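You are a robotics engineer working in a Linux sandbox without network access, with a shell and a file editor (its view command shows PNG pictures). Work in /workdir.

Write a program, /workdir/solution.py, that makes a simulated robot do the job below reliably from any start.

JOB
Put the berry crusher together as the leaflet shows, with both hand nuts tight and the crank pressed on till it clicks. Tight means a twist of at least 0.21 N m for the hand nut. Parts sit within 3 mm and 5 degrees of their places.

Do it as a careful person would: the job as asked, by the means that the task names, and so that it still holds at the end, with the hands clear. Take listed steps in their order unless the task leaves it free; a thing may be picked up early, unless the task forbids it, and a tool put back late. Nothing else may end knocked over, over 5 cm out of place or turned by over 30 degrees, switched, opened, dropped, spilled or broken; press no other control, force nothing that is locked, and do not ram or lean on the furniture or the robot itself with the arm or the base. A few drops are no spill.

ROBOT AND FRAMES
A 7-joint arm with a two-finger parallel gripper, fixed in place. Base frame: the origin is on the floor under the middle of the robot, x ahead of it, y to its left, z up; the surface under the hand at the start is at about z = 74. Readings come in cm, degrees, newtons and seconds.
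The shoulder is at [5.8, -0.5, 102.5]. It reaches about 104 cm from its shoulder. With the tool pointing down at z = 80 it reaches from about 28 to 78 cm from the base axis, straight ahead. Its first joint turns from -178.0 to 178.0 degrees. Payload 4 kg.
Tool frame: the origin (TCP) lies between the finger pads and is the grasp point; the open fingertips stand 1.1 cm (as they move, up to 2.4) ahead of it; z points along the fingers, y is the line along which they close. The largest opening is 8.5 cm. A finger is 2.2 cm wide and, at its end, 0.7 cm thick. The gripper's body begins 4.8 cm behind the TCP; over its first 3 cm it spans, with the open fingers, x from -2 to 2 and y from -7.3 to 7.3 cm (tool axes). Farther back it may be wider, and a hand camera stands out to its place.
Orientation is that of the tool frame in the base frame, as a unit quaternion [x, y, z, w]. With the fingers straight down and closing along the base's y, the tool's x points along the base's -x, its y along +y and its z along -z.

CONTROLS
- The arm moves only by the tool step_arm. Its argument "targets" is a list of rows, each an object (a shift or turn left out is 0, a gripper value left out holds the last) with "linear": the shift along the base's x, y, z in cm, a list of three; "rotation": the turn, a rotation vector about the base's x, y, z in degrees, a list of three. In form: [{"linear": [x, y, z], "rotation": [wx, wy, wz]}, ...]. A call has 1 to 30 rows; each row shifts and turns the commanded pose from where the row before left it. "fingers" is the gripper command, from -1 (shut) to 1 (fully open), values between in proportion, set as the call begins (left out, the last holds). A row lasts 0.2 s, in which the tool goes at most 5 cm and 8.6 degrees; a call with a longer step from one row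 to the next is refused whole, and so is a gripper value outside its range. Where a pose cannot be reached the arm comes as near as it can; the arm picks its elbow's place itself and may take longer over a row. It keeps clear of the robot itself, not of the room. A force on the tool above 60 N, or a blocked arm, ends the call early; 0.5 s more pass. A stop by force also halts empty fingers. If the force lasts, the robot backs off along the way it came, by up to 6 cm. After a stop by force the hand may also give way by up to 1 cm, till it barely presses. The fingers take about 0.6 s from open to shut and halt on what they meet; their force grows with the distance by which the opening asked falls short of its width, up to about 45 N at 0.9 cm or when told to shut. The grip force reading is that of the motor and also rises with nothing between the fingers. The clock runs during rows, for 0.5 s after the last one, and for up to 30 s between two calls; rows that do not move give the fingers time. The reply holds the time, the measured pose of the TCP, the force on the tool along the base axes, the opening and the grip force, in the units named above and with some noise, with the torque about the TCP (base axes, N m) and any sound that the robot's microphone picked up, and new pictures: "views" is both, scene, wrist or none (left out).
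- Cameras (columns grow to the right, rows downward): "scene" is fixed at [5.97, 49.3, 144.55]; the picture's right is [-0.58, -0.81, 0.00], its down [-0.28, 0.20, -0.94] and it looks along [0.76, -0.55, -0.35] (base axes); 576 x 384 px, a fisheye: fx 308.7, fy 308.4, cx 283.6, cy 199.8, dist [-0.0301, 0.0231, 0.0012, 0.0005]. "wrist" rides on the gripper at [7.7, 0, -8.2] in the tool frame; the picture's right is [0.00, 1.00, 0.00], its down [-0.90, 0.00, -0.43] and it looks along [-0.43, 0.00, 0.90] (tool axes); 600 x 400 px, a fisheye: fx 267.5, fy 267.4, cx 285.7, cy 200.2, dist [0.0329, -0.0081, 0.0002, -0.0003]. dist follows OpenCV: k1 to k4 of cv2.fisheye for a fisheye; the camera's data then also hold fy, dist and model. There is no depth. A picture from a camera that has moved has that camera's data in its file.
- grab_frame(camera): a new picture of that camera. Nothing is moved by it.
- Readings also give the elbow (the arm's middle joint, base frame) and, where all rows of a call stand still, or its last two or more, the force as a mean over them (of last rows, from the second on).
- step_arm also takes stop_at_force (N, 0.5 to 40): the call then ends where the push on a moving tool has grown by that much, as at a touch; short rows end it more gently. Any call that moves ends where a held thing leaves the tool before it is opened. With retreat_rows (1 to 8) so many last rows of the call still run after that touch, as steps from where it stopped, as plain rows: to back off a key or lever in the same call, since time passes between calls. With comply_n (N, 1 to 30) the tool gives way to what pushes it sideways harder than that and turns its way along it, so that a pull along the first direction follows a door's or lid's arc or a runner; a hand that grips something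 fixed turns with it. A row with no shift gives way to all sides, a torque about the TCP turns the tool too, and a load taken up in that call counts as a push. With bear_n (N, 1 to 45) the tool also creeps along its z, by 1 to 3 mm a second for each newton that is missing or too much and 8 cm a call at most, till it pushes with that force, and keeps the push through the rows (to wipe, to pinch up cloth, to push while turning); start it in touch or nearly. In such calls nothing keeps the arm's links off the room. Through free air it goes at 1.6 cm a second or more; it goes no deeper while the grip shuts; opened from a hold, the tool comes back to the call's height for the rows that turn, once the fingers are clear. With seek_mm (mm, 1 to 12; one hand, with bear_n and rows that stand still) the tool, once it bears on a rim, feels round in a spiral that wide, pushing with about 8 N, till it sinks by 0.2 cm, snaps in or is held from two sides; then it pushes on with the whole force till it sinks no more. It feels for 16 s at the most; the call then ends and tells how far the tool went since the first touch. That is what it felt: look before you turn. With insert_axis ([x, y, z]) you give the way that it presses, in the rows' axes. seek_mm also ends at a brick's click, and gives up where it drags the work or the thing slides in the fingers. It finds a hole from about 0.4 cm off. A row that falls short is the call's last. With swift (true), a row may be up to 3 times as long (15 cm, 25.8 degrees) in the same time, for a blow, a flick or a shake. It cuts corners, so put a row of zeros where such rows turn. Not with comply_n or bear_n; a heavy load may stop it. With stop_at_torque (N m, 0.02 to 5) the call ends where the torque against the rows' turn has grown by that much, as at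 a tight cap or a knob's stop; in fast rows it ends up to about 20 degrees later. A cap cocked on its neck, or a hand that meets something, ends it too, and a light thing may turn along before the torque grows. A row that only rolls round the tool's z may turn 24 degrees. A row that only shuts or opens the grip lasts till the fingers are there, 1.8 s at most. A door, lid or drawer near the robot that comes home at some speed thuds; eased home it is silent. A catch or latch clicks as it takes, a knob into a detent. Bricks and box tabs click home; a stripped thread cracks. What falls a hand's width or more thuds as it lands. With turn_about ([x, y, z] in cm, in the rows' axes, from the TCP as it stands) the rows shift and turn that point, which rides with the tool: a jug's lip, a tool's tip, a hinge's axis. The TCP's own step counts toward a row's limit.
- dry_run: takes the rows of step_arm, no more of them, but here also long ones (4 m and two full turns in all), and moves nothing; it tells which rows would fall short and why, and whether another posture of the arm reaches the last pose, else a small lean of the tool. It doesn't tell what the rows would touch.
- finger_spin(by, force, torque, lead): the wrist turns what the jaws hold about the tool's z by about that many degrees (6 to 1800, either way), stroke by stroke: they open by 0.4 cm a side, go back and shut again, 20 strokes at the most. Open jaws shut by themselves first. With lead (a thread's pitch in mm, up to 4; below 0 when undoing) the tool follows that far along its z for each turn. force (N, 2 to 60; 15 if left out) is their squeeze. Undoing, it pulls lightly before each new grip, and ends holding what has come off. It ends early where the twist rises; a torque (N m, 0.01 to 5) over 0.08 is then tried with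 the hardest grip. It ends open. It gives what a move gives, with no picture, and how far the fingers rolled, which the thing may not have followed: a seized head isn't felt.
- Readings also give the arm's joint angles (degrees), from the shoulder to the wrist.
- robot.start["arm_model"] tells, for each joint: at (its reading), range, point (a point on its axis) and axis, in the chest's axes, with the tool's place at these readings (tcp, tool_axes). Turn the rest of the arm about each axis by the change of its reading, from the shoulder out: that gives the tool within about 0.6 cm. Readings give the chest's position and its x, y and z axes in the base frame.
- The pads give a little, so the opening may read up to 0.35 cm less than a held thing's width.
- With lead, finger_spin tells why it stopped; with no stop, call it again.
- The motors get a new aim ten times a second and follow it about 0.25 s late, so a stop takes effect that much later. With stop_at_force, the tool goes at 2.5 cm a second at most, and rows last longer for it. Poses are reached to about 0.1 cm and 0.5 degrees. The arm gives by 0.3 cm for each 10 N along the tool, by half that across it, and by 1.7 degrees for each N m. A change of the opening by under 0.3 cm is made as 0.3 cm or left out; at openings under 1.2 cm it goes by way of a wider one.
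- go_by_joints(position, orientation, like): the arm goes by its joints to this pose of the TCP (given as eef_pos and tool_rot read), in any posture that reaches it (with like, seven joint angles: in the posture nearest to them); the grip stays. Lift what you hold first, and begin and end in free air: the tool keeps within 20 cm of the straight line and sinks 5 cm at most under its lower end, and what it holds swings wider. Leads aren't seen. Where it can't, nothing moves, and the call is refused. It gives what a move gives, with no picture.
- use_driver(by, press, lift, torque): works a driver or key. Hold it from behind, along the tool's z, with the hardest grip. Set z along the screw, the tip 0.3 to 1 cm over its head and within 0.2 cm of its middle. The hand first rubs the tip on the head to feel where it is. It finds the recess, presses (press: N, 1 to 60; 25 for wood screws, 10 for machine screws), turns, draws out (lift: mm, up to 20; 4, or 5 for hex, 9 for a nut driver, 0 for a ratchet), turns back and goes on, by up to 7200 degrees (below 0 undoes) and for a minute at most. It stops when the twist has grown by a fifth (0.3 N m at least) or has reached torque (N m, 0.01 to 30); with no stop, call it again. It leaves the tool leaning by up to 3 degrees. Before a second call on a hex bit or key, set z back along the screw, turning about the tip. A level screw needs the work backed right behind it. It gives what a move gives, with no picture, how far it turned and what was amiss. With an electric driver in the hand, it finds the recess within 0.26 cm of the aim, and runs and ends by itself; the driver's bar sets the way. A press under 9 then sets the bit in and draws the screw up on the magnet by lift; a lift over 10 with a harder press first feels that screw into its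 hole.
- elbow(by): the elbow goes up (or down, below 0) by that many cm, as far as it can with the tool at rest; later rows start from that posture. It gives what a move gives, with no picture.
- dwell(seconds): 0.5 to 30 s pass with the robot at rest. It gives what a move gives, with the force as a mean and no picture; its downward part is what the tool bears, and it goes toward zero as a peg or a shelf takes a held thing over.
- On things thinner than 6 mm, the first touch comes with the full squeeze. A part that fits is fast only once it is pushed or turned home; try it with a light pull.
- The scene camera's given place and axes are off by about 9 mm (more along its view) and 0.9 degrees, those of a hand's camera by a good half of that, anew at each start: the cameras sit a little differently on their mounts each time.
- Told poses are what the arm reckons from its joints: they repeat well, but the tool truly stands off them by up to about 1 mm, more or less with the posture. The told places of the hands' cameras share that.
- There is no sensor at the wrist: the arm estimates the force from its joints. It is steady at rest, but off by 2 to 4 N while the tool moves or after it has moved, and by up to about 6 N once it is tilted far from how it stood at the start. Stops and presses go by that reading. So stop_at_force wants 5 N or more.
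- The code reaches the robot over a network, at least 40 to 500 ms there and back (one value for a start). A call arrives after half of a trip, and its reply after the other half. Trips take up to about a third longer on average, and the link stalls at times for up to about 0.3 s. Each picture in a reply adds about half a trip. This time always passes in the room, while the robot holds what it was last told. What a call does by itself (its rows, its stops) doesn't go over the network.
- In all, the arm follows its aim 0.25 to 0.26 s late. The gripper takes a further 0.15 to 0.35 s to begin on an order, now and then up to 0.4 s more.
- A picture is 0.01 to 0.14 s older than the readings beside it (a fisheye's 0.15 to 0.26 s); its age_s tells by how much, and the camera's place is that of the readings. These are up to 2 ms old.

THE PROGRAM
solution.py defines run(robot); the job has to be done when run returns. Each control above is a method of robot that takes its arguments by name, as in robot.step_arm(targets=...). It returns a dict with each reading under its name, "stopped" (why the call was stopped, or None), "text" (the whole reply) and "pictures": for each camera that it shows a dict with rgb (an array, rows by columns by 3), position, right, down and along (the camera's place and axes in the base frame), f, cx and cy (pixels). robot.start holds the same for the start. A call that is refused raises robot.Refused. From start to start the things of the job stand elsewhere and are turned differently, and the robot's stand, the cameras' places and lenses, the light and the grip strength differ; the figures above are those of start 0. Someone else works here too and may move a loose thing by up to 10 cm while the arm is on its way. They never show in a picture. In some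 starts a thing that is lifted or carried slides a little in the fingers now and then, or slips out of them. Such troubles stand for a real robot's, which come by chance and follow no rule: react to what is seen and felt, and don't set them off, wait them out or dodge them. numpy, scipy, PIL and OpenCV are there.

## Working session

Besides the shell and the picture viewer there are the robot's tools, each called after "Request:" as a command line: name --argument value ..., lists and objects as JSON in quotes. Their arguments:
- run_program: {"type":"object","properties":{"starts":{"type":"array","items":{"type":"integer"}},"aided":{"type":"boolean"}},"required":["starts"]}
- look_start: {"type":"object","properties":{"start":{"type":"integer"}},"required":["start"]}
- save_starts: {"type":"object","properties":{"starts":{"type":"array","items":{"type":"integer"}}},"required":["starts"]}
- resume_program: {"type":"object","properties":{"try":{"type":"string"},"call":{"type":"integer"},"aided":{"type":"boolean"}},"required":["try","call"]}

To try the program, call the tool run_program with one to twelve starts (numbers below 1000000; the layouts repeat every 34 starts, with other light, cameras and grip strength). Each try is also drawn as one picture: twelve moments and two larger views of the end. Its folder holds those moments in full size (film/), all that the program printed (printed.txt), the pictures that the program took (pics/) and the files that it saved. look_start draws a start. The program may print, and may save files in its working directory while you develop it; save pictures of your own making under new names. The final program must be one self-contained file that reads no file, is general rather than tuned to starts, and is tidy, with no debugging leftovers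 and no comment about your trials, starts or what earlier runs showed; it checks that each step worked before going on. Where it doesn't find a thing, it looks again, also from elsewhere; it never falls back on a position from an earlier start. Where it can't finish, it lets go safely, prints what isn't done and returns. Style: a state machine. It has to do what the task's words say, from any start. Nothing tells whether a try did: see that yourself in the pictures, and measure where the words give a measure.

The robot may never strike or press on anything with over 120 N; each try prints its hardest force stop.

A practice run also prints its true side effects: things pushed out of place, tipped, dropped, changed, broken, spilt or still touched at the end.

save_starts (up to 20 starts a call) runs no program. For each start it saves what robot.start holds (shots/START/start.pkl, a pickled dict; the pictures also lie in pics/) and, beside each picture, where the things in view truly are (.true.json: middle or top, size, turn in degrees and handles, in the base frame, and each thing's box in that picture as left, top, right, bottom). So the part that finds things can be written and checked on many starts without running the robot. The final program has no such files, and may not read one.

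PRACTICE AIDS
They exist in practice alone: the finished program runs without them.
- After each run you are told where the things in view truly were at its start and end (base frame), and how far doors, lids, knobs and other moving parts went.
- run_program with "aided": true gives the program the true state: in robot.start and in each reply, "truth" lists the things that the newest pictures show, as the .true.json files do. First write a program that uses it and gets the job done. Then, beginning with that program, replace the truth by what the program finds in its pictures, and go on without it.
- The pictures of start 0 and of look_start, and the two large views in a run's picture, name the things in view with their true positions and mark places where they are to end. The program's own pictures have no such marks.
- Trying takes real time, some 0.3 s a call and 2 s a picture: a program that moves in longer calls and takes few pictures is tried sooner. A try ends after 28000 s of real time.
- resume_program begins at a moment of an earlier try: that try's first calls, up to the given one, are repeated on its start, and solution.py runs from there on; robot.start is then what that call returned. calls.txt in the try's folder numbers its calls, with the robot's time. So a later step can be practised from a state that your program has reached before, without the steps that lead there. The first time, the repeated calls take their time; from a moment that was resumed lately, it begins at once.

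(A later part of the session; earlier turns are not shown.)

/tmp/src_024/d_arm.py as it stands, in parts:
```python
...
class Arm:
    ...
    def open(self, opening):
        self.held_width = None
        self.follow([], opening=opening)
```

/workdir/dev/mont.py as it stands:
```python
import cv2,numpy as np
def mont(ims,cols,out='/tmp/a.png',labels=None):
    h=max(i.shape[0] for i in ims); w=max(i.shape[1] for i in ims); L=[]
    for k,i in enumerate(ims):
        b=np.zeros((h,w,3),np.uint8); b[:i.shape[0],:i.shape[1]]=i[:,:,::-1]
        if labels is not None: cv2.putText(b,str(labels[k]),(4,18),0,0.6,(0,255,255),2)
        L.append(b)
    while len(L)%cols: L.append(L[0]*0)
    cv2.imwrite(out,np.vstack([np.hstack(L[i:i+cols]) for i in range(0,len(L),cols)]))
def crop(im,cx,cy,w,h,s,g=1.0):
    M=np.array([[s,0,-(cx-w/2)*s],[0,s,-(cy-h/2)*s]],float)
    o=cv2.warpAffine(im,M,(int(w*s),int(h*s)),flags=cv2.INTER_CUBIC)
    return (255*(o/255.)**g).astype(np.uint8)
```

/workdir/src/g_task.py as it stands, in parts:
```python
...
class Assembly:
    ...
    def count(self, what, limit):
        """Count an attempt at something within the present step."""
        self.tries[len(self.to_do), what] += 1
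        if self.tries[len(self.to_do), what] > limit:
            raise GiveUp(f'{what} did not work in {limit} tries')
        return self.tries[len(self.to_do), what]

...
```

View /tmp/a.png

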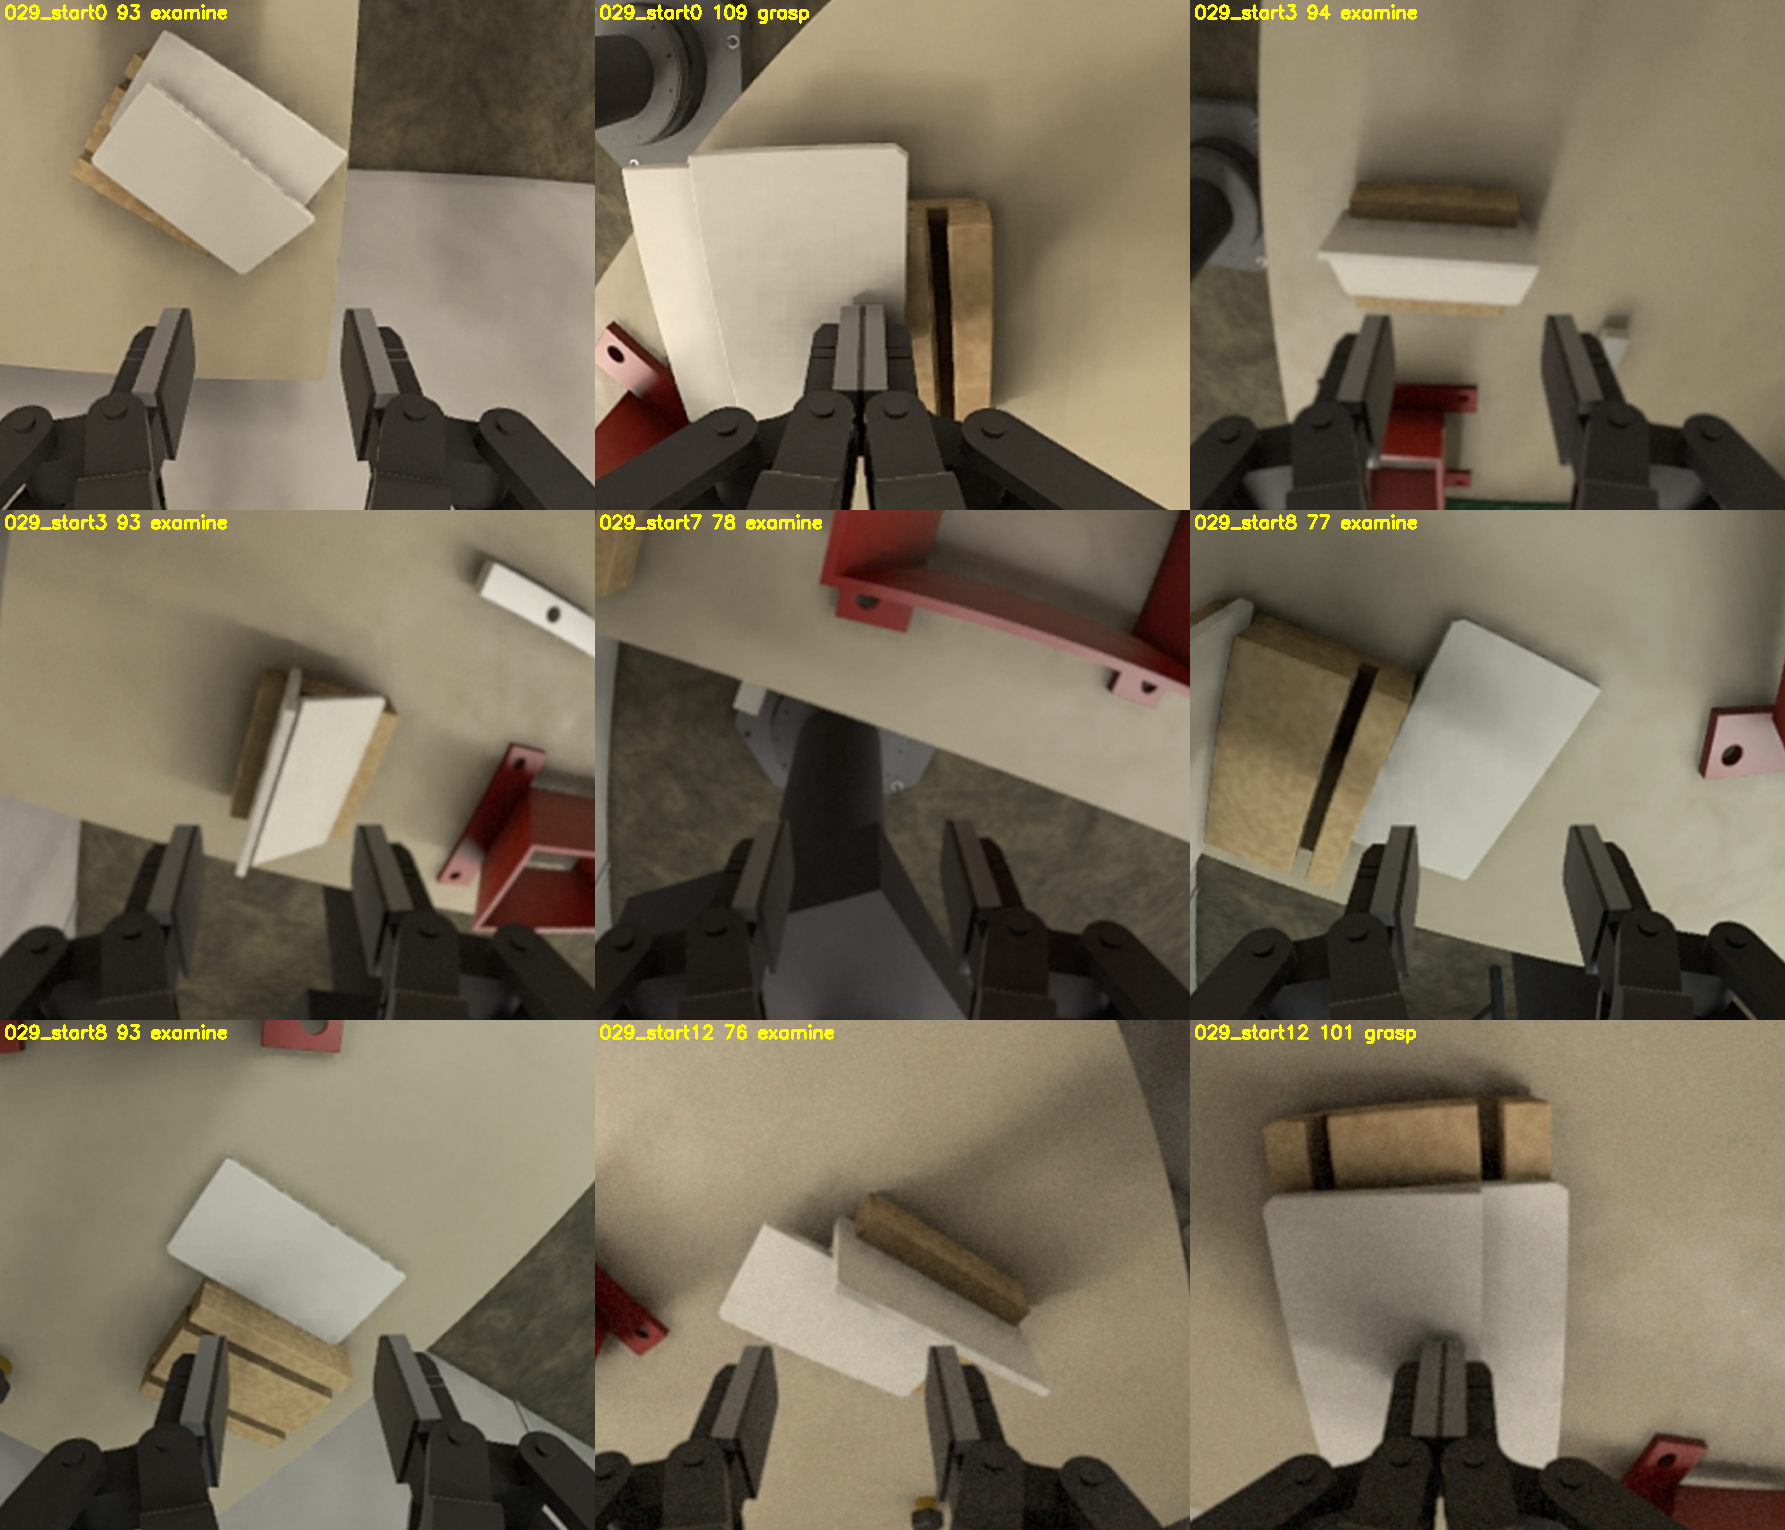

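```bash
cd /workdir; dev/lg 028_start107 62 74 | cut -c1-170; echo; dev/lg 029_start8 86 145 | cut -c1-200; echo;  dev/lg 029_start12 88 123 | cut -c1-200; dev/lg 029_start12 222 256 | cut -c1-200
```

```text
 seated 0.93 [-0.04 -0.06 0. ] [0.1 0.1 0. ] proud 0.90 at 0.6
> choose #62 t=214 board
 at [57.37 18.11 77.63] final True lean 0/0 cpu 0.8
 q 0.88 [57.4 18.04 77.63] 84.9
 #67 {fingers: -1.0} 1 z 80.81 F [0.86, -0.17, -1.29] Tz 0.07 w 0.47 g 40.3 |
 #68 {views: none} 4 z 84.82 F [1.0, 0.2, 0.5] Tz -0.06 w 0.0 g 33.7 | stopped in row 4: the held thing left the too
> dropped #68 t=230 board
> look_for #69 t=232 board
 found (array([57.31, 18.07, 77.64]), array([ 0., -0., 1.]), 85) last [57.34 18.06 81.64] cpu 0.9
> choose #71 t=240 board
 at [57.31 18.07 77.64] final True lean 0/0 cpu 0.3
 q 0.86 [57.32 18.03 77.64] 85.7

 #87 {fingers: -0.53} 1 z 96.54 F [-0.44, 0.61, -0.12] Tz -0.06 w 2.01 g 0.0 | heard: thud
 PROVOKED [45.32 50.46 96.55] 6
> dropped #87 t=278 board
 #88 {fingers: 0.0} 1 z 96.53 F [-0.31, 0.31, -0.37] Tz -0.05 w 4.29 g 0.0 | heard: thud, thud
> look_for #88 t=280 board
 found (array([47.88, 41.19, 76.71]), array([-0., 0., 1.]), 89) last [44.98 50.17 93.3 ] cpu 3.9
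> examine #90 t=288 board
 found None last [44.98 50.17 93.3 ] cpu 10.4
> look_for #96 t=317 board
 found (array([48.15, 40.59, 79.1 ]), array([-0., 1., -0.]), -91) last [44.98 50.17 93.3 ] cpu 3.6
> examine #100 t=343 board
 found (array([46.97, 41.95, 76.43]), array([ 0.9 , -0.33, 0.3 ]), -53) last [44.98 50.17 93.3 ] cpu 7.3
> choose #103 t=362 board
 at [46.97 41.95 76.43] final False up [ 0.9 -0.33 0.3 ] -> [1. 0. 0.] at [44.65 20.53 74.15] lean 17/18 cpu 0.2
> look_for #105 t=379 board
 found (array([ 39.91, -47.51, 74.13]), array([1., 0., 0.]), 113) last [47.31 41.14 76.43] cpu 9.6
> examine #112 t=404 board
 found None last [47.31 41.14 76.43] cpu 9.0
> look_for #115 t=433 board
 found (array([47.28, 40.92, 79.1 ]), array([ 0., 1., -0.]), 89) last [47.31 41.14 76.43] cpu 3.5
> examine #119 t=457 board
 found (array([47.29, 40.6 , 76.95]), array([-0.18, 0.1 , 0.98]), 93) last [47.31 41.14 76.43] cpu 9.5
> choose #125 t=484 board
 at [47.29 40.6 76.95] final True lean 12/0 cpu 0.2
> look_for #127 t=502 board
 found (array([46.98, 40.97, 79.1 ]), array([ 0., 1., -0.]), 89) last [47.29 40.6 76.95] cpu 4.0
> examine #130 t=512 board
 found (array([47.28, 41.25, 76.7 ]), array([-0., 0., 1.]), 91) last [47.29 40.6 76.95] cpu 9.3
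> choose #133 t=532 board
 at [47.28 41.25 76.7 ] final True lean 0/0 cpu 0.2
 q 0.74 [47.12 43.98 76.7 ] 89.2
 #138 {fingers: -1.0} 1 z 79.90 F [-0.86, 0.69, 1.45] Tz 0.16 w 0.0 g 35.4 |
> withdraw #138 t=555 board
> look_for #140 t=559 board
 found (array([47.79, 41.88, 79.1 ]), array([-0., 1., 0.]), 90) last [47.12 43.98 76.7 ] cpu 4.7
> examine #142 t=566 board
 found (array([47.04, 40.33, 76.79]), array([-0.48, -0. , 0.88]), 89) last [47.12 43.98 76.7 ] cpu 9.7
> choose #145 t=588 board
 at [47.04 40.33 76.79] final True lean 29/6 cpu 0.1

 #88 {fingers: -0.53} 1 z 93.31 F [-0.38, 1.36, -1.71] Tz 0.0 w 2.01 g 0.0 | heard: thud
 PROVOKED [52.11 24.57 93.36] 5
> dropped #88 t=268 board
> look_for #89 t=269 board
 found (array([48.54, 20.03, 79.14]), array([0., 1., 0.]), 10) last [52.09 24.82 90.14] cpu 2.9
> examine #92 t=280 board
 found (array([50.83, 20.8 , 77.26]), array([-1. , 0.01, 0. ]), 17) last [52.09 24.82 90.14] cpu 10.1
> choose #95 t=298 board
 at [50.83 20.8 77.26] final False up [-1. 0.01 0. ] -> [-1. -0. 0.] at [55.54 10.41 74.23] lean 0/0 cpu 0.2
 q 0.96 [50.75 20.8 77.26] 16.8
 #101 {fingers: -1.0} 1 z 79.75 F [0.0, 0.25, 6.63] Tz -0.08 w 0.0 g 22.3 |
> withdraw #101 t=323 board
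> look_for #103 t=327 board
 found (array([49.22, 21.09, 76.74]), array([0., 0., 1.]), 111) last [50.75 20.8 77.26] cpu 5.6
> examine #112 t=354 board
 found (array([50.68, 21.3 , 77.28]), array([-1. , -0.01, 0.01]), 88) last [50.75 20.8 77.26] cpu 8.1
> choose #115 t=377 board
 at [50.68 21.3 77.28] final False up [-1. -0.01 0.01] -> [-1. -0. 0.] at [55.89 8.55 74.23] lean 1/0 cpu 0.2
 q 0.92 [50.62 21.32 77.28] 88.1
 #121 {fingers: -1.0} 1 z 79.76 F [0.77, 1.33, 4.39] Tz -0.07 w 0.0 g 19.9 |
> withdraw #121 t=400 board
> look_for #123 t=404 board
 found (array([49.3 , 24.51, 76.74]), array([ 0., -0., 1.]), 107) last [50.62 21.32 77.28] cpu 1.8
> examine #223 t=757 board
 found (array([54.24, 15.68, 74.26]), array([-1., -0., 0.]), -102) last [52.57 23.62 77.55] cpu 15.4
> choose #226 t=780 board
 at [51.16 20.33 76.81] final False up [-1. -0. 0.01] -> [-1. -0. 0.] at [66.32 20.62 74.23] lean 1/0 cpu 0.2
 q 0.90 [51.05 20.27 76.81] 105.7
 #232 {fingers: -1.0} 1 z 78.74 F [-0.6, 1.85, -0.7] Tz -0.07 w 5.47 g 32.3 |
 gripped [-0.07 -0.03 -0.01] [-0. -0. -0.1] w 5.47 [0.51 0.97 0.89]
 hold slid True [ 0.01 -0.04 -0.1 ] [-0.1 0.7 0.1] [0.82 0.95 0.9 ] was 0.44
> set_down #235 t=816 board
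 #236 {saf: 7} 8 z 76.34 F [-1.5, 1.4, 3.1] Tz 0.03 w 5.47 g 32.4 |
 left 0.08 off [ 0.12 -0.06 -0.08] [0.4 0.3 0. ]
> choose #238 t=822 board
 at [67.69 23.03 74.23] final False up [-1. -0. 0.] -> [0. 1. 0.] at [41.64 16.65 79.14] lean 42/48 cpu 1.9
 q 0.89 [68.02 22.99 74.23] 41.0
 #243 {fingers: -1.0} 1 z 76.26 F [1.66, 2.55, 2.55] Tz -0.46 w 5.56 g 32.5 |
 gripped [-0.06 -0.01 0.2 ] [-0. 0. 0.1] w 5.56 [0.95 0.94 0.9 ]
 hold slid False [-0. -0. 0.] [-0. -0. -0.] [0.89 0.04 0.9 ] was 0.89
> set_down #247 t=848 board
 #248 {saf: 7} 8 z 80.04 F [-1.7, 1.3, -2.4] Tz 0.09 w 5.56 g 32.9 | stopped in row 8: forceg
 left 0.21 off [-0.11 -0.01 -0.19] [-0. -0. -0.]
> choose #250 t=853 board
 at [42.21 19.37 79.14] final False up [0. 1. 0.] -> [0. 0. 1.] at [58.31 3.97 74.01] lean 48/42 cpu 0.5
 #251 {fingers: -0.48} 22 z 96.48 F [2.07, -1.88, 0.06] Tz -0.21 w 2.19 g 0.0 | the wrist leant on something, up to 32 N
> back_off #251 t=859 board
 #252 {saf: 25} 4 z 97.04 F [2.2, -1.9, -2.4] Tz -0.25 w 2.19 g 0.1 | stopped in row 2: the arm was blocked (hand o the wrist leant on something, up to 69 N / hardest press of base, trunk or arm so fa
 #253 {saf: 25} 4 z 100.91 F [1.2, -0.9, -0.3] Tz 0.01 w 2.19 g 0.0 | the wrist leant on something, up to 22 N / hardest press of base, trunk or arm so far: 69 N / stops so far: 1
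> choose #253 t=863 board
 at [42.21 19.37 79.14] final False up [0. 1. 0.] -> [0. 0. 1.] at [58.31 3.97 74.01] lean 48/42 cpu 0.5
 #254 {fingers: -0.48} 4 z 98.64 F [0.1, -0.5, -2.6] Tz -0.06 w 2.19 g 0.1 | stopped in row 3: the arm was blocked; the co the wrist leant on something, up to 19 N / hardest press of base, trunk or ar
> back_off #255 t=866 board
 #256 {saf: 25} 4 z 100.62 F [3.2, -2.7, -1.0] Tz -0.34 w 2.19 g 0.1 | stopped in row 3: the arm was blocked; the co the wrist leant on something, up to 26 N / hardest press of base, trunk or arm so f
```

```bash
cd /workdir; python3 - <<'EOF'
import sys; sys.argv=sys.argv[:1]
exec(open('/workdir/dev/lib.py').read())
d=pickle.load(open('runs/029_start12/log.pkl','rb'))
for n,name,k,r in d['calls']:
    if 249<=n<=256:
        R=Rotation.from_quat(r['tool_rot']).as_matrix()
        print(n,r['eef_pos'],'z',R[:,2].round(2),'x',R[:,0].round(2),r['joint angles'],r['elbow'],(r['stopped'] or '')[:200])
        if n in(251,252): print(r['text'][-420:])
import re
for p in sorted(glob.glob('runs/*/log.txt')):
    t=open(p).read()
    if 'leant' in t or 'hardest press' in t: print(p,t.count('leant'))
EOF
tail -3 runs/029_start12/printed.txt | cut -c1-200; ls runs/029_start12/film
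```

```text
249 [44.36, 18.96, 80.0] z [-0.73  0.16 -0.67] x [ 0.65 -0.14 -0.74] [3.4, 67.1, -21.9, 63.6, -3.3, 93.6, -30.9] [44.59, 1.71, 119.11] 
250 [47.92, 18.17, 83.32] z [-0.73  0.16 -0.67] x [ 0.65 -0.13 -0.74] [3.7, 68.1, -21.4, 52.9, -3.5, 103.3, -31.1] [44.91, 1.89, 118.4] 
251 [49.93, 24.58, 96.48] z [-0.08 -0.67 -0.74] x [ 0.24  0.71 -0.67] [36.6, 56.8, -22.1, 48.2, 40.6, 114.6, 23.5] [34.49, 20.4, 125.7] 
force: [2.0, -1.6, 0.4]
mean force: [2.07, -1.88, 0.06]
wrist_torque: [0.19, 0.34, -0.21]
width: 2.19
grip_force: 0.0
joint angles: [36.6, 56.8, -22.1, 48.2, 40.6, 114.6, 23.5]
elbow: [34.49, 20.4, 125.7]
joints allow a turn about the tool's z of: [250.0, -150.0]
the wrist leant on something, up to 32 N
chest position: [0.01, -0.09, 102.49]
chest axes: [[1.0, 0.0, -0.0001], [0.0, 1.0, 0.0011], [0.0001, -0.0011, 1.0]]
252 [49.58, 24.16, 97.04] z [-0.09 -0.68 -0.72] x [ 0.23  0.69 -0.68] [36.6, 56.6, -21.8, 48.1, 40.6, 115.9, 24.5] [34.51, 20.41, 125.8] stopped in row 2: the arm was blocked (hand on something outside); the commanded pose is now the measured one
[34.51, 20.41, 125.8]
joints allow a turn about the tool's z of: [250.0, -150.0]
the wrist leant on something, up to 69 N
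chest position: [-0.01, -0.04, 102.49]
chest axes: [[1.0, 0.0001, 0.0003], [-0.0001, 1.0, 0.0005], [-0.0003, -0.0005, 1.0]]
hardest press of base, trunk or arm so far: 69 N
stops so far: 1
stopped in row 2: the arm was blocked (hand on something outside); the commanded pose is now the measured one
253 [49.54, 24.33, 100.91] z [-0.03 -0.66 -0.75] x [ 0.28  0.72 -0.64] [36.9, 51.4, -21.8, 49.9, 40.8, 115.0, 23.3] [32.49, 19.18, 128.89] 
254 [49.36, 24.78, 98.64] z [-0.05 -0.66 -0.75] x [ 0.25  0.71 -0.65] [37.3, 54.0, -21.6, 49.5, 40.3, 114.6, 23.3] [33.29, 20.09, 127.41] stopped in row 3: the arm was blocked; the commanded pose is now the measured one
255 [49.36, 24.78, 98.63] z [-0.05 -0.66 -0.75] x [ 0.25  0.71 -0.65] [37.3, 54.0, -21.6, 49.5, 40.3, 114.6, 23.3] [33.29, 20.09, 127.41] 
256 [49.46, 24.76, 100.62] z [-0.05 -0.66 -0.75] x [ 0.25  0.71 -0.65] [37.6, 53.2, -21.3, 47.1, 40.6, 117.1, 25.2] [32.89, 20.0, 127.89] stopped in row 3: the arm was blocked; the commanded pose is now the measured one
runs/029_start12/log.txt 14
Stopped: moving freely did not work in 5 tries. Not fitted: board, board, idle roller, drive roller, hopper
left 5 cpu 153 dropped#69(board) look_for#70(board) look_for#78(board) dropped#88(board) look_for#89(board) withdraw#101(board) look_for#103(board) withdraw#121(board) look_for#123(board) withdraw#136
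00_0s.png
01_37s.png
02_74s.png
03_115s.png
04_145s.png
05_209s.png
06_274s.png
07_387s.png
08_485s.png
09_679s.png
10_797s.png
11_900s.png
```

View /workdir/runs/029_start12/film.png

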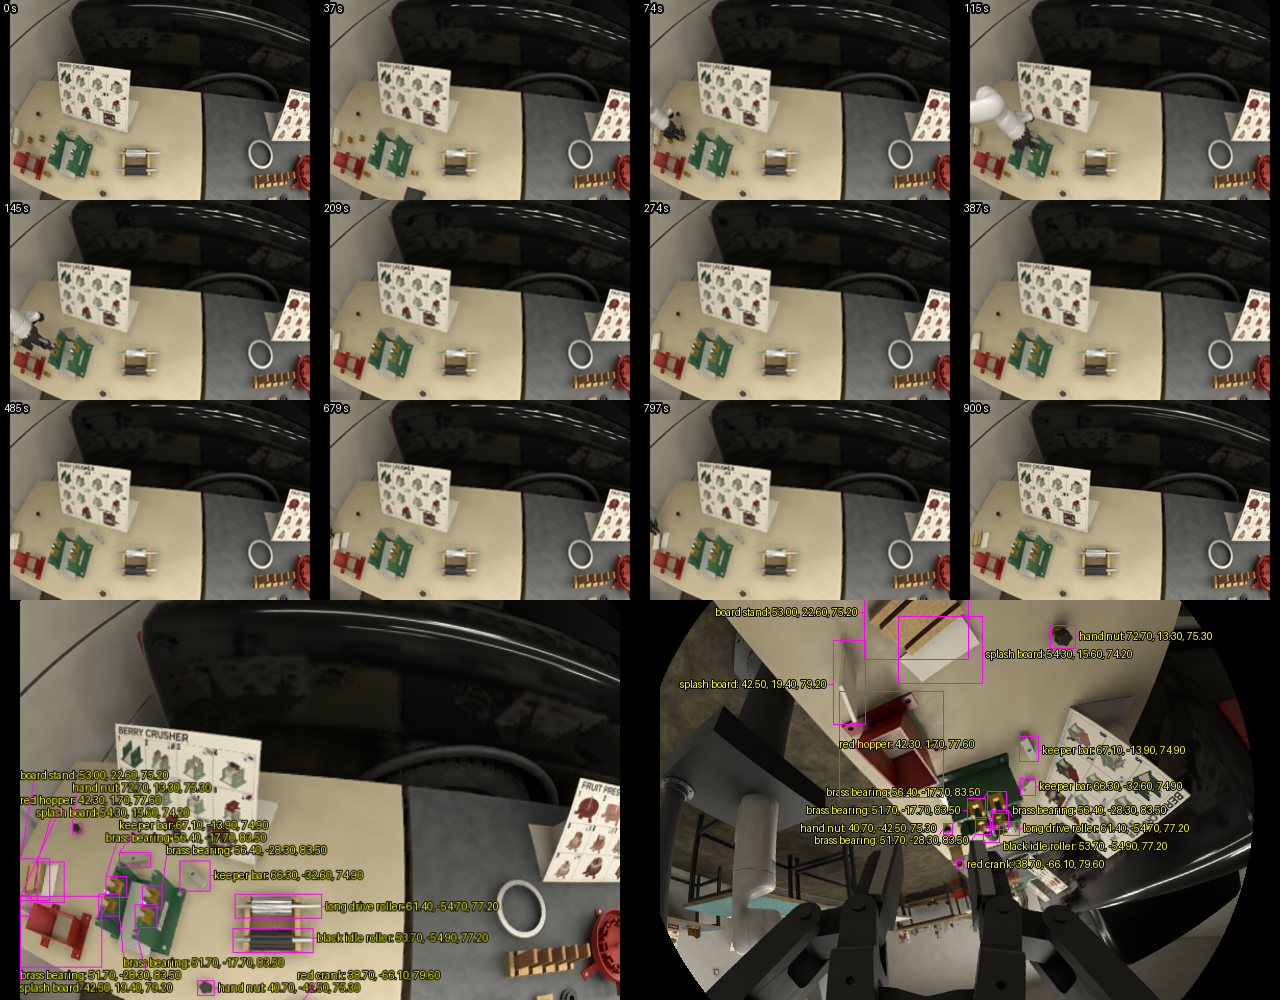

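```bash
cd /workdir && wc -l src/*.py dev/*.py && cat build.sh
```

```text
   210 src/a_geometry.py
   152 src/b_models.py
   356 src/c_vision.py
   217 src/d_arm.py
   326 src/e_scene.py
   234 src/f_plan.py
   482 src/g_task.py
    48 dev/base.py
    28 dev/chain.py
    20 dev/detect.py
    84 dev/dims.py
     9 dev/ed.py
    23 dev/fit_b.py
    16 dev/fit_finger.py
    27 dev/fit_frame.py
    12 dev/fit_hold.py
    61 dev/fit_parts.py
    31 dev/geo.py
    22 dev/harness.py
    40 dev/lib.py
    13 dev/mont.py
    14 dev/multi.py
    27 dev/plan_test.py
    11 dev/resurvey.py
    23 dev/show.py
    12 dev/t_drop.py
   100 dev/t_log.py
    32 dev/t_survey.py
  2630 total
#!/bin/bash
# build.sh [extra dev file ...]: solution.py from src/ (+ dev tails)
cd /workdir; cat src/*.py "$@" > solution.py; python3 -m py_compile solution.py
```

```bash
cd /workdir && cat src/a_geometry.py src/b_models.py
```

```text
import collections
import contextlib
import functools
import itertools
import math
import weakref

import cv2
import numpy as np
from scipy.spatial import ConvexHull
from scipy.spatial.transform import Rotation

# Units: cm, degrees, newtons. A pose is a 4 x 4 matrix.
X, Y, Z = np.eye(3)


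# ------------------------------------------------------------------ geometry

def wrap(angle, period=360.0):
    return (angle + period / 2) % period - period / 2


def unit(v):
    return v / (np.linalg.norm(v, axis=-1, keepdims=True) + 1e-12)


def rot(vector):
    return Rotation.from_rotvec(np.asarray(vector, float), degrees=True).as_matrix()


def rotvec(matrix):
    return Rotation.from_matrix(matrix[:3, :3]).as_rotvec(degrees=True)


def pose(position=(0, 0, 0), turn=0.0):
    """A pose from a position and either a rotation matrix or a yaw."""
    T = np.eye(4)
    T[:3, :3] = turn if np.ndim(turn) == 2 else rot(Z * turn)
    T[:3, 3] = position
    return T


def inv(T):
    return pose(-T[:3, :3].T @ T[:3, 3], T[:3, :3].T)


def apply(T, points):
    return np.asarray(points, float) @ T[:3, :3].T + T[:3, 3]


def bearing_of(v):
    return math.degrees(math.atan2(v[1], v[0]))


def yaw_of(T):
    return bearing_of(T[:3, 0])


def tilt_of(T):
    return math.degrees(math.acos(min(1.0, max(-1.0, T[2, 2]))))


def nudged(T, d):
    """T shifted by d[:3] and turned by d[3:] about its own origin, in the outer axes."""
    return pose(T[:3, 3] + d[:3], rot(d[3:]) @ T[:3, :3])


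def backed(T, way, distance):
    return pose(T[:3, 3] - way * distance, T[:3, :3])


def turned_about(T, turn, point):
    """T turned in the outer axes about a point of its own."""
    return pose(apply(T, point) - turn @ T[:3, :3] @ point, turn @ T[:3, :3])


def best_of(options):
    """The best of some (merit, pose) pairs."""
    return max(options, key=lambda option: option[0])


def between(A, B):
    """The nudge that takes A to B."""
    return np.r_[B[:3, 3] - A[:3, 3], rotvec(B[:3, :3] @ A[:3, :3].T)]


def apart(A, B):
    """Distance and angle between two poses."""
    return np.linalg.norm(between(A, B).reshape(2, 3), axis=1)


# -------------------------------------------------------------- solid models

def box(x0, x1, y0, y1, z0, z1):
    return np.array(list(itertools.product((x0, x1), (y0, y1), (z0, z1))), float)


def prism(outline, axis, low, high):
    return np.array([np.insert(np.array(p, float), axis, h) for h in (low, high) for p in outline])


def lathe(profile, axis=2, at=(0, 0), sides=24):
    """A convex solid of revolution from (radius, height) pairs."""
    angles = np.arange(sides) * 2 * math.pi / sides
    return np.array([np.insert([at[0] + r * math.cos(a), at[1] + r * math.sin(a)], axis, h)
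                     for r, h in profile for a in angles])


def mirrored(points, sx=1, sy=1):
    return points * np.array([sx, sy, 1.0])


class Model:
    """A union of coloured convex solids, with sample points on its edges and faces."""

    def __init__(self, solids, holes=(), step=0.25, least=1, polished=False):
        self.solids, self.polished = solids, polished
        self.vertices = np.vstack([v for _, v in solids])
        self.centre = (self.vertices.min(0) + self.vertices.max(0)) / 2
        self.radius = np.linalg.norm(self.vertices - self.centre, axis=1).max()
        self.planes, edges, faces, first = [], [], [], 0
        for colour, v in solids:
            hull = ConvexHull(v)
            equations = hull.equations
            _, keep = np.unique(equations.round(4) + 0.0, axis=0, return_index=True)
            self.planes.append(equations[keep])
            for f, corners in enumerate(hull.simplices):
                faces += self._face_samples(v[corners], equations[f, :3], colour, 1.6 * step)
                for k, g in enumerate(hull.neighbors[f]):
                    if g > f and equations[f, :3] @ equations[g, :3] < 0.9999:
                        i, j = np.delete(corners, k)
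                        count = max(least, round(np.linalg.norm(v[i] - v[j]) / step))
                        edges += [(first + i, first + j, (n + 0.5) / count, *equations[f, :3], *equations[g, :3])
                                  for n in range(count)]
            first += len(v)
        self.first_plane = np.cumsum([0] + [len(p) for p in self.planes[:-1]])
        self.planes = np.vstack(self.planes)
        self._keep_outer_edges(np.array(edges))
        for centre, normal, radius in holes:
            self._add_hole(np.array(centre, float), np.array(normal, float), radius)
        points, normals = np.array([f[0] for f in faces]), np.array([f[1] for f in faces])
        outer = ~self.contains(points + 0.02 * normals)
        self.face_points, self.face_normals = points[outer], normals[outer]
        self.face_colours = np.array([f[2] for f in faces])[outer]
        self.probe = self.face_points[::len(self.face_points) // 30 + 1]

    @staticmethod
    def _face_samples(triangle, normal, colour, step):
        a, b, c = triangle
        rng = np.random.default_rng(int(abs(triangle.sum() + normal @ [1, 2, 3]) * 1e4))
        count = int(np.linalg.norm(np.cross(b - a, c - a)) / 2 / step ** 2 + rng.random())
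        return [(w @ triangle, normal, colour) for w in rng.dirichlet([1, 1, 1], count)]

    def _keep_outer_edges(self, edges):
        a, b = self.vertices[edges[:, 0].astype(int)], self.vertices[edges[:, 1].astype(int)]
        points, n1, n2 = a + (b - a) * edges[:, 2:3], edges[:, 3:6], edges[:, 6:9]
        keep = ~(self.contains(points + 0.03 * n1 - 0.005 * n2) | self.contains(points + 0.03 * n2 - 0.005 * n1))
        self.edge_ends = edges[keep, :3]
        self.points, self.tangents = points[keep], unit(b - a)[keep]
        self.n1, self.n2 = n1[keep], n2[keep]
        self.sharp = np.sum(self.n1 * self.n2, axis=1) < 0.6

    def _add_hole(self, centre, normal, radius, count=16):
        u = unit(np.cross(normal, [0.3, 0.5, 0.8]))
        angles = np.arange(count)[:, None] * 2 * math.pi / count
        radial = np.cos(angles) * u + np.sin(angles) * np.cross(normal, u)
        self.points = np.vstack([self.points, centre + radius * radial])
        self.tangents = np.vstack([self.tangents, np.cross(normal, radial)])
        self.n1 = np.vstack([self.n1, np.tile(normal, (count, 1))])
        self.n2 = np.vstack([self.n2, np.tile(-normal * 1e-3, (count, 1))])
        self.sharp = np.r_[self.sharp, np.ones(count, bool)]

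    def depth(self, points):
        """Roughly the signed distance to the model, below zero inside."""
        side = points @ self.planes[:, :3].T + self.planes[:, 3]
        return np.maximum.reduceat(side, self.first_plane, axis=1).min(axis=1)

    def contains(self, points):
        return self.depth(points) < 0

    def hides(self, points, eye, grow=-0.004):
        """Which of the lines from the points to the eye pass through the model."""
        line = eye - points
        share = np.clip(np.sum((self.centre - points) * line, axis=1) / np.sum(line * line, axis=1), 0, 1)
        hidden = np.linalg.norm(points + share[:, None] * line - self.centre, axis=1) < self.radius + abs(grow)
        if hidden.any():
            start = (points[hidden] @ self.planes[:, :3].T + self.planes[:, 3] - grow).astype(np.float32)
            slope = (self.planes[:, :3] @ eye + self.planes[:, 3] - grow).astype(np.float32) - start
            slope[np.abs(slope) < 1e-9] = 1e-9
            t = -start / slope
            enter = np.maximum.reduceat(np.where(slope < 0, t, 0), self.first_plane, axis=1)
            leave = np.minimum.reduceat(np.where(slope > 0, t, 1), self.first_plane, axis=1)
            hidden[hidden] = (np.maximum(enter, 0) < np.minimum(leave, 1)).any(axis=1)
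        return hidden

    def edges_seen_from(self, eye):
        """Indices of the visible edge samples, and which of them lie on an outline."""
        towards = unit(eye - self.points)
        f1, f2 = np.sum(towards * self.n1, axis=1), np.sum(towards * self.n2, axis=1)
        outline = f1 * f2 < 0
        crease = self.sharp & (np.minimum(f1, f2) > 0.08)
        index = np.flatnonzero((outline | crease) & (np.abs(np.sum(towards * self.tangents, axis=1)) < 0.96))
        index = index[~self.hides(self.points[index], eye)]
        return index, outline[index]

    def faces_seen_from(self, eye):
        index = np.flatnonzero(np.sum(unit(eye - self.face_points) * self.face_normals, axis=1) > 0.1)
        return index[~self.hides(self.face_points[index], eye)]


# ---------------------------------------------------------- the kit's shapes
# The frame's axes: x from the chute's low end to the back, y to the left, z up from the table.
# A loose part's origin is the middle of its foot; a roller's and the crank's lie on their axis.

WALL_Y, WALL_TOP = 5.3, 11.2
NOTCH_X, NOTCH_FLOOR = 2.35, 7.82
GROOVE_X, GROOVE_FLOOR = 5.5, 5.65
SHAFT_Z, STUD_TOP = 9.65, 13.4
THREAD_PITCH, THREAD_TURNS = 0.125, 6
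SIGNS = (1, -1)
CORNERS = tuple(itertools.product(SIGNS, SIGNS))


def frame_model():
    solids = [('green', box(-8.47, 8.47, -8.55, 8.55, 0, 0.82)),
              ('steel', prism([(-10, 2.05), (6.02, 5.0), (6.02, 4.8), (-10, 1.85)], 1, -4.6, 4.6))]
    for sy in SIGNS:
        solids += [('green', mirrored(b, 1, sy)) for b in (
            box(-7.98, 7.98, 4.6, 6, 0.82, 5.72), box(-5.23, 5.23, 4.6, 6, 5.72, NOTCH_FLOOR),
            box(-1.05, 1.05, 4.6, 6, NOTCH_FLOOR, WALL_TOP))]
        solids.append(('steel', lathe([(0.4, WALL_TOP), (0.4, 13.25), (0.3, STUD_TOP)], 2, (0, sy * WALL_Y), 12)))
    for sx, sy in CORNERS:
        solids += [('green', mirrored(b, sx, sy)) for b in (
            box(3.65, 5.23, 4.6, 6, NOTCH_FLOOR, WALL_TOP), box(5.23, 5.77, 5.23, 6, 5.72, WALL_TOP),
            box(5.77, 7.98, 4.6, 6, 5.72, WALL_TOP))]
        solids.append(('steel', lathe([(0.4, WALL_TOP), (0.4, 12.27), (0.2, 12.7)], 2, (sx * 6.9, sy * WALL_Y), 12)))
        solids.append(('steel', lathe([(0.58, 0.82), (0.58, 1.3)], 2, (sx * 6.8, sy * 7.39), 6)))
    return Model(solids, step=0.4)


def bearing_model():
    solids = [('brass', prism([(-1.16, 0), (1.16, 0), (1.26, 0.16), (1.26, 1.15), (-1.26, 1.15), (-1.26, 0.16)],
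                              0, -0.71, 0.71))]
    cheek = prism([(0.66, 1.15), (1.26, 1.15), (1.26, 3.42), (0.84, 3.42), (0.66, 2.93)], 0, -0.75, 0.75)
    flange = prism([(0.88, 0), (1, 0), (1, 3.42), (0.75, 3.42), (0.75, 0.45)], 1, 0.84, 1.58)
    solids += [('brass', mirrored(cheek, 1, sy)) for sy in SIGNS]
    return Model(solids + [('brass', mirrored(flange, sx, sy)) for sx, sy in CORNERS], step=0.17)


def board_model():
    return Model([('white', box(-0.225, 0.225, -5.17, 5.17, 0, 5.55))], step=0.3, least=16)


def roller_model(colour, long_end):
    shaft = [(0.5, -long_end), (0.6, 0.15 - long_end), (0.6, 8.0), (0.5, 8.15)]
    return Model([(colour, lathe([(2.19, -4.16), (2.19, 4.16)], 1)), ('steel', lathe(shaft, 1))], step=0.35)


def keeper_model():
    feet = [('steel', mirrored(box(-0.7, 0.7, 1.85, 2.9, 0, 0.8), 1, sy)) for sy in SIGNS]
    holes = [((0, 0, 1.9), Z, 0.46), ((0, 0, 0.8), -Z, 0.46)]
    return Model([('steel', box(-0.9, 0.9, -4.59, 4.59, 0.8, 1.9))] + feet, holes, step=0.25, polished=True)


def nut_model():
    lobe = np.vstack([lathe([(0.42, 1.38), (0.42, 2.6)], 2, (0.955, 0), 16),
                      prism([(0, 0), (0.863, 0.627), (0.863, -0.627)], 2, 1.38, 2.6)])
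    lobes = [('black', lobe @ rot(Z * 72 * k)) for k in range(5)]
    return Model([('brass', lathe([(0.85, 0), (0.85, 1.38)]))] + lobes, step=0.17)


def hopper_model():
    solids = []
    for s in SIGNS:
        solids += [('red', v) for v in (
            mirrored(prism([(-5.3, 0.7), (5.3, 0.7), (8.5, 7.2), (-8.5, 7.2)], 1, 3.5, 3.8), 1, s),
            mirrored(prism([(5, 0.7), (5.3, 0.7), (8.5, 7.2), (8.2, 7.2)], 1, -3.5, 3.5), s, 1),
            mirrored(box(5.05, 7.97, -6.38, 6.38, 0, 0.7), s, 1))]
    return Model(solids, [((sx * 6.9, sy * WALL_Y, 0.7), Z, 0.47) for sx, sy in CORNERS], step=0.45)


def crank_model():
    """The bore opens toward +y, the arm hangs down and the handle points toward -y."""
    handle = [(0.7, -1.4), (1.0, -3.75), (0.97, -4.9), (0.58, -5.4)]
    return Model([('red', lathe([(1.3, -1.4), (1.3, 1.4)], 1)), ('red', box(-0.735, 0.735, -1.4, -0.65, -6.5, 0)),
                  ('wood', lathe(handle, 1, (0, -5.7)))], [((0, 1.4, 0), Y, 0.78)], step=0.22)


def cradle_model():
    solids = [('wood', box(-6.17, 6.17, -6.15, 6.15, 0, 0.6))]
    for sy in SIGNS:
        solids += [('wood', mirrored(b, 1, sy)) for b in (
            box(-6.17, 6.17, 4.8, 6, 0.6, 2.6), box(-3.07, 3.07, 4.8, 6, 2.6, 3.6),
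            box(4.53, 6.17, 4.8, 6, 2.6, 3.6), box(-6.17, -4.53, 4.8, 6, 2.6, 3.6))]
    return Model(solids, step=0.5)


def rest_model():
    return Model([('wood', b) for b in (
        box(-3, 3, -3.4, 2.55, 0, 0.8), box(-2.38, 2.38, -0.47, 1.35, 0.8, 7),
        box(1.39, 2.38, -0.47, 1.35, 7, 7.8), box(-2.38, -1.39, -0.47, 1.35, 7, 7.8))], step=0.35)


def stand_model():
    return Model([('wood', box(-3.7, 3.7, -4.47, 4.47, 0, 2.4))], step=0.4)


def leaflet_model():
    sheet = prism([(0, 0), (14.5, 26.3), (14.8, 26.1), (0.3, 0)], 1, -21, 21)
    return Model([('white', sheet)], step=1.2)


def group_model(*members):
    """One model from several (model, pose) pairs."""
    return Model([(colour, apply(T, v)) for model, T in members for colour, v in model.solids], step=0.4)


# --------------------------------------------------------------- the gripper

FULL_OPENING = 8.5


def fingertip(width):
    """How far the fingertips stand ahead of the tool's origin; they swing on an arc."""
    return math.sqrt(5.75 ** 2 - (width / 2 - 0.55) ** 2) - 3.27


def pad_solids(width):
    tip = fingertip(width)
    outline = [(s * x, tip - back) for s in SIGNS for x, back in ((1.1, 3.85), (1.1, 0.48), (0.6, 0))]
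    return [('black', mirrored(prism(outline, 1, width / 2, width / 2 + 0.67), 1, s)) for s in SIGNS]


@functools.lru_cache(maxsize=None)
def pads_model(width):
    return Model(pad_solids(width), step=0.15)


@functools.lru_cache(maxsize=None)
def linkage_model(width):
    """The hand without its pads, and without the camera."""
    half, tip, shut = width / 2, fingertip(width), 1 - width / FULL_OPENING
    knuckle = (6.9 - 0.7 * shut, -8.7 + 2.4 * shut)
    back = prism([(half + 0.67, tip - 0.5), (half + 1.35, tip - 1.1), (half + 1.9, tip - 4), (half + 0.67, tip - 4)],
                 0, -0.8, 0.8)
    links = prism([(half + 0.1, tip - 3.9), (half + 1.6, tip - 3.6), (half + 3.2, tip - 4.9), knuckle, (4.3, -10),
                   (0.7, -8)], 0, -2, 2)
    solids = [('black', mirrored(v, 1, s)) for v in (back, links) for s in SIGNS]
    return Model(solids + [('black', box(-2, 2, -3, 3, -10, -6.2))], step=0.8)


@functools.lru_cache(maxsize=None)
def hand_points(width):
    """Points on the skin of the whole hand, in the tool frame."""
    housing = Model([('black', v) for v in (
        lathe([(4.2, -9), (4.6, -14), (4.6, -30)], 2, sides=12), box(-6.2, -3, -2.5, 2.5, -13.5, -7.8),
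        box(3, 9.2, -4.6, 4.6, -18, -12), prism([(6.4, -8.6), (9.6, -7.2), (11, -10), (8, -12), (3, -12)], 1, -3, 3))],
        step=1.3)
    pads = Model(pad_solids(width), step=0.45)
    return np.vstack([p for m in (housing, linkage_model(width), pads) for p in (m.points, m.face_points, m.vertices)])
```

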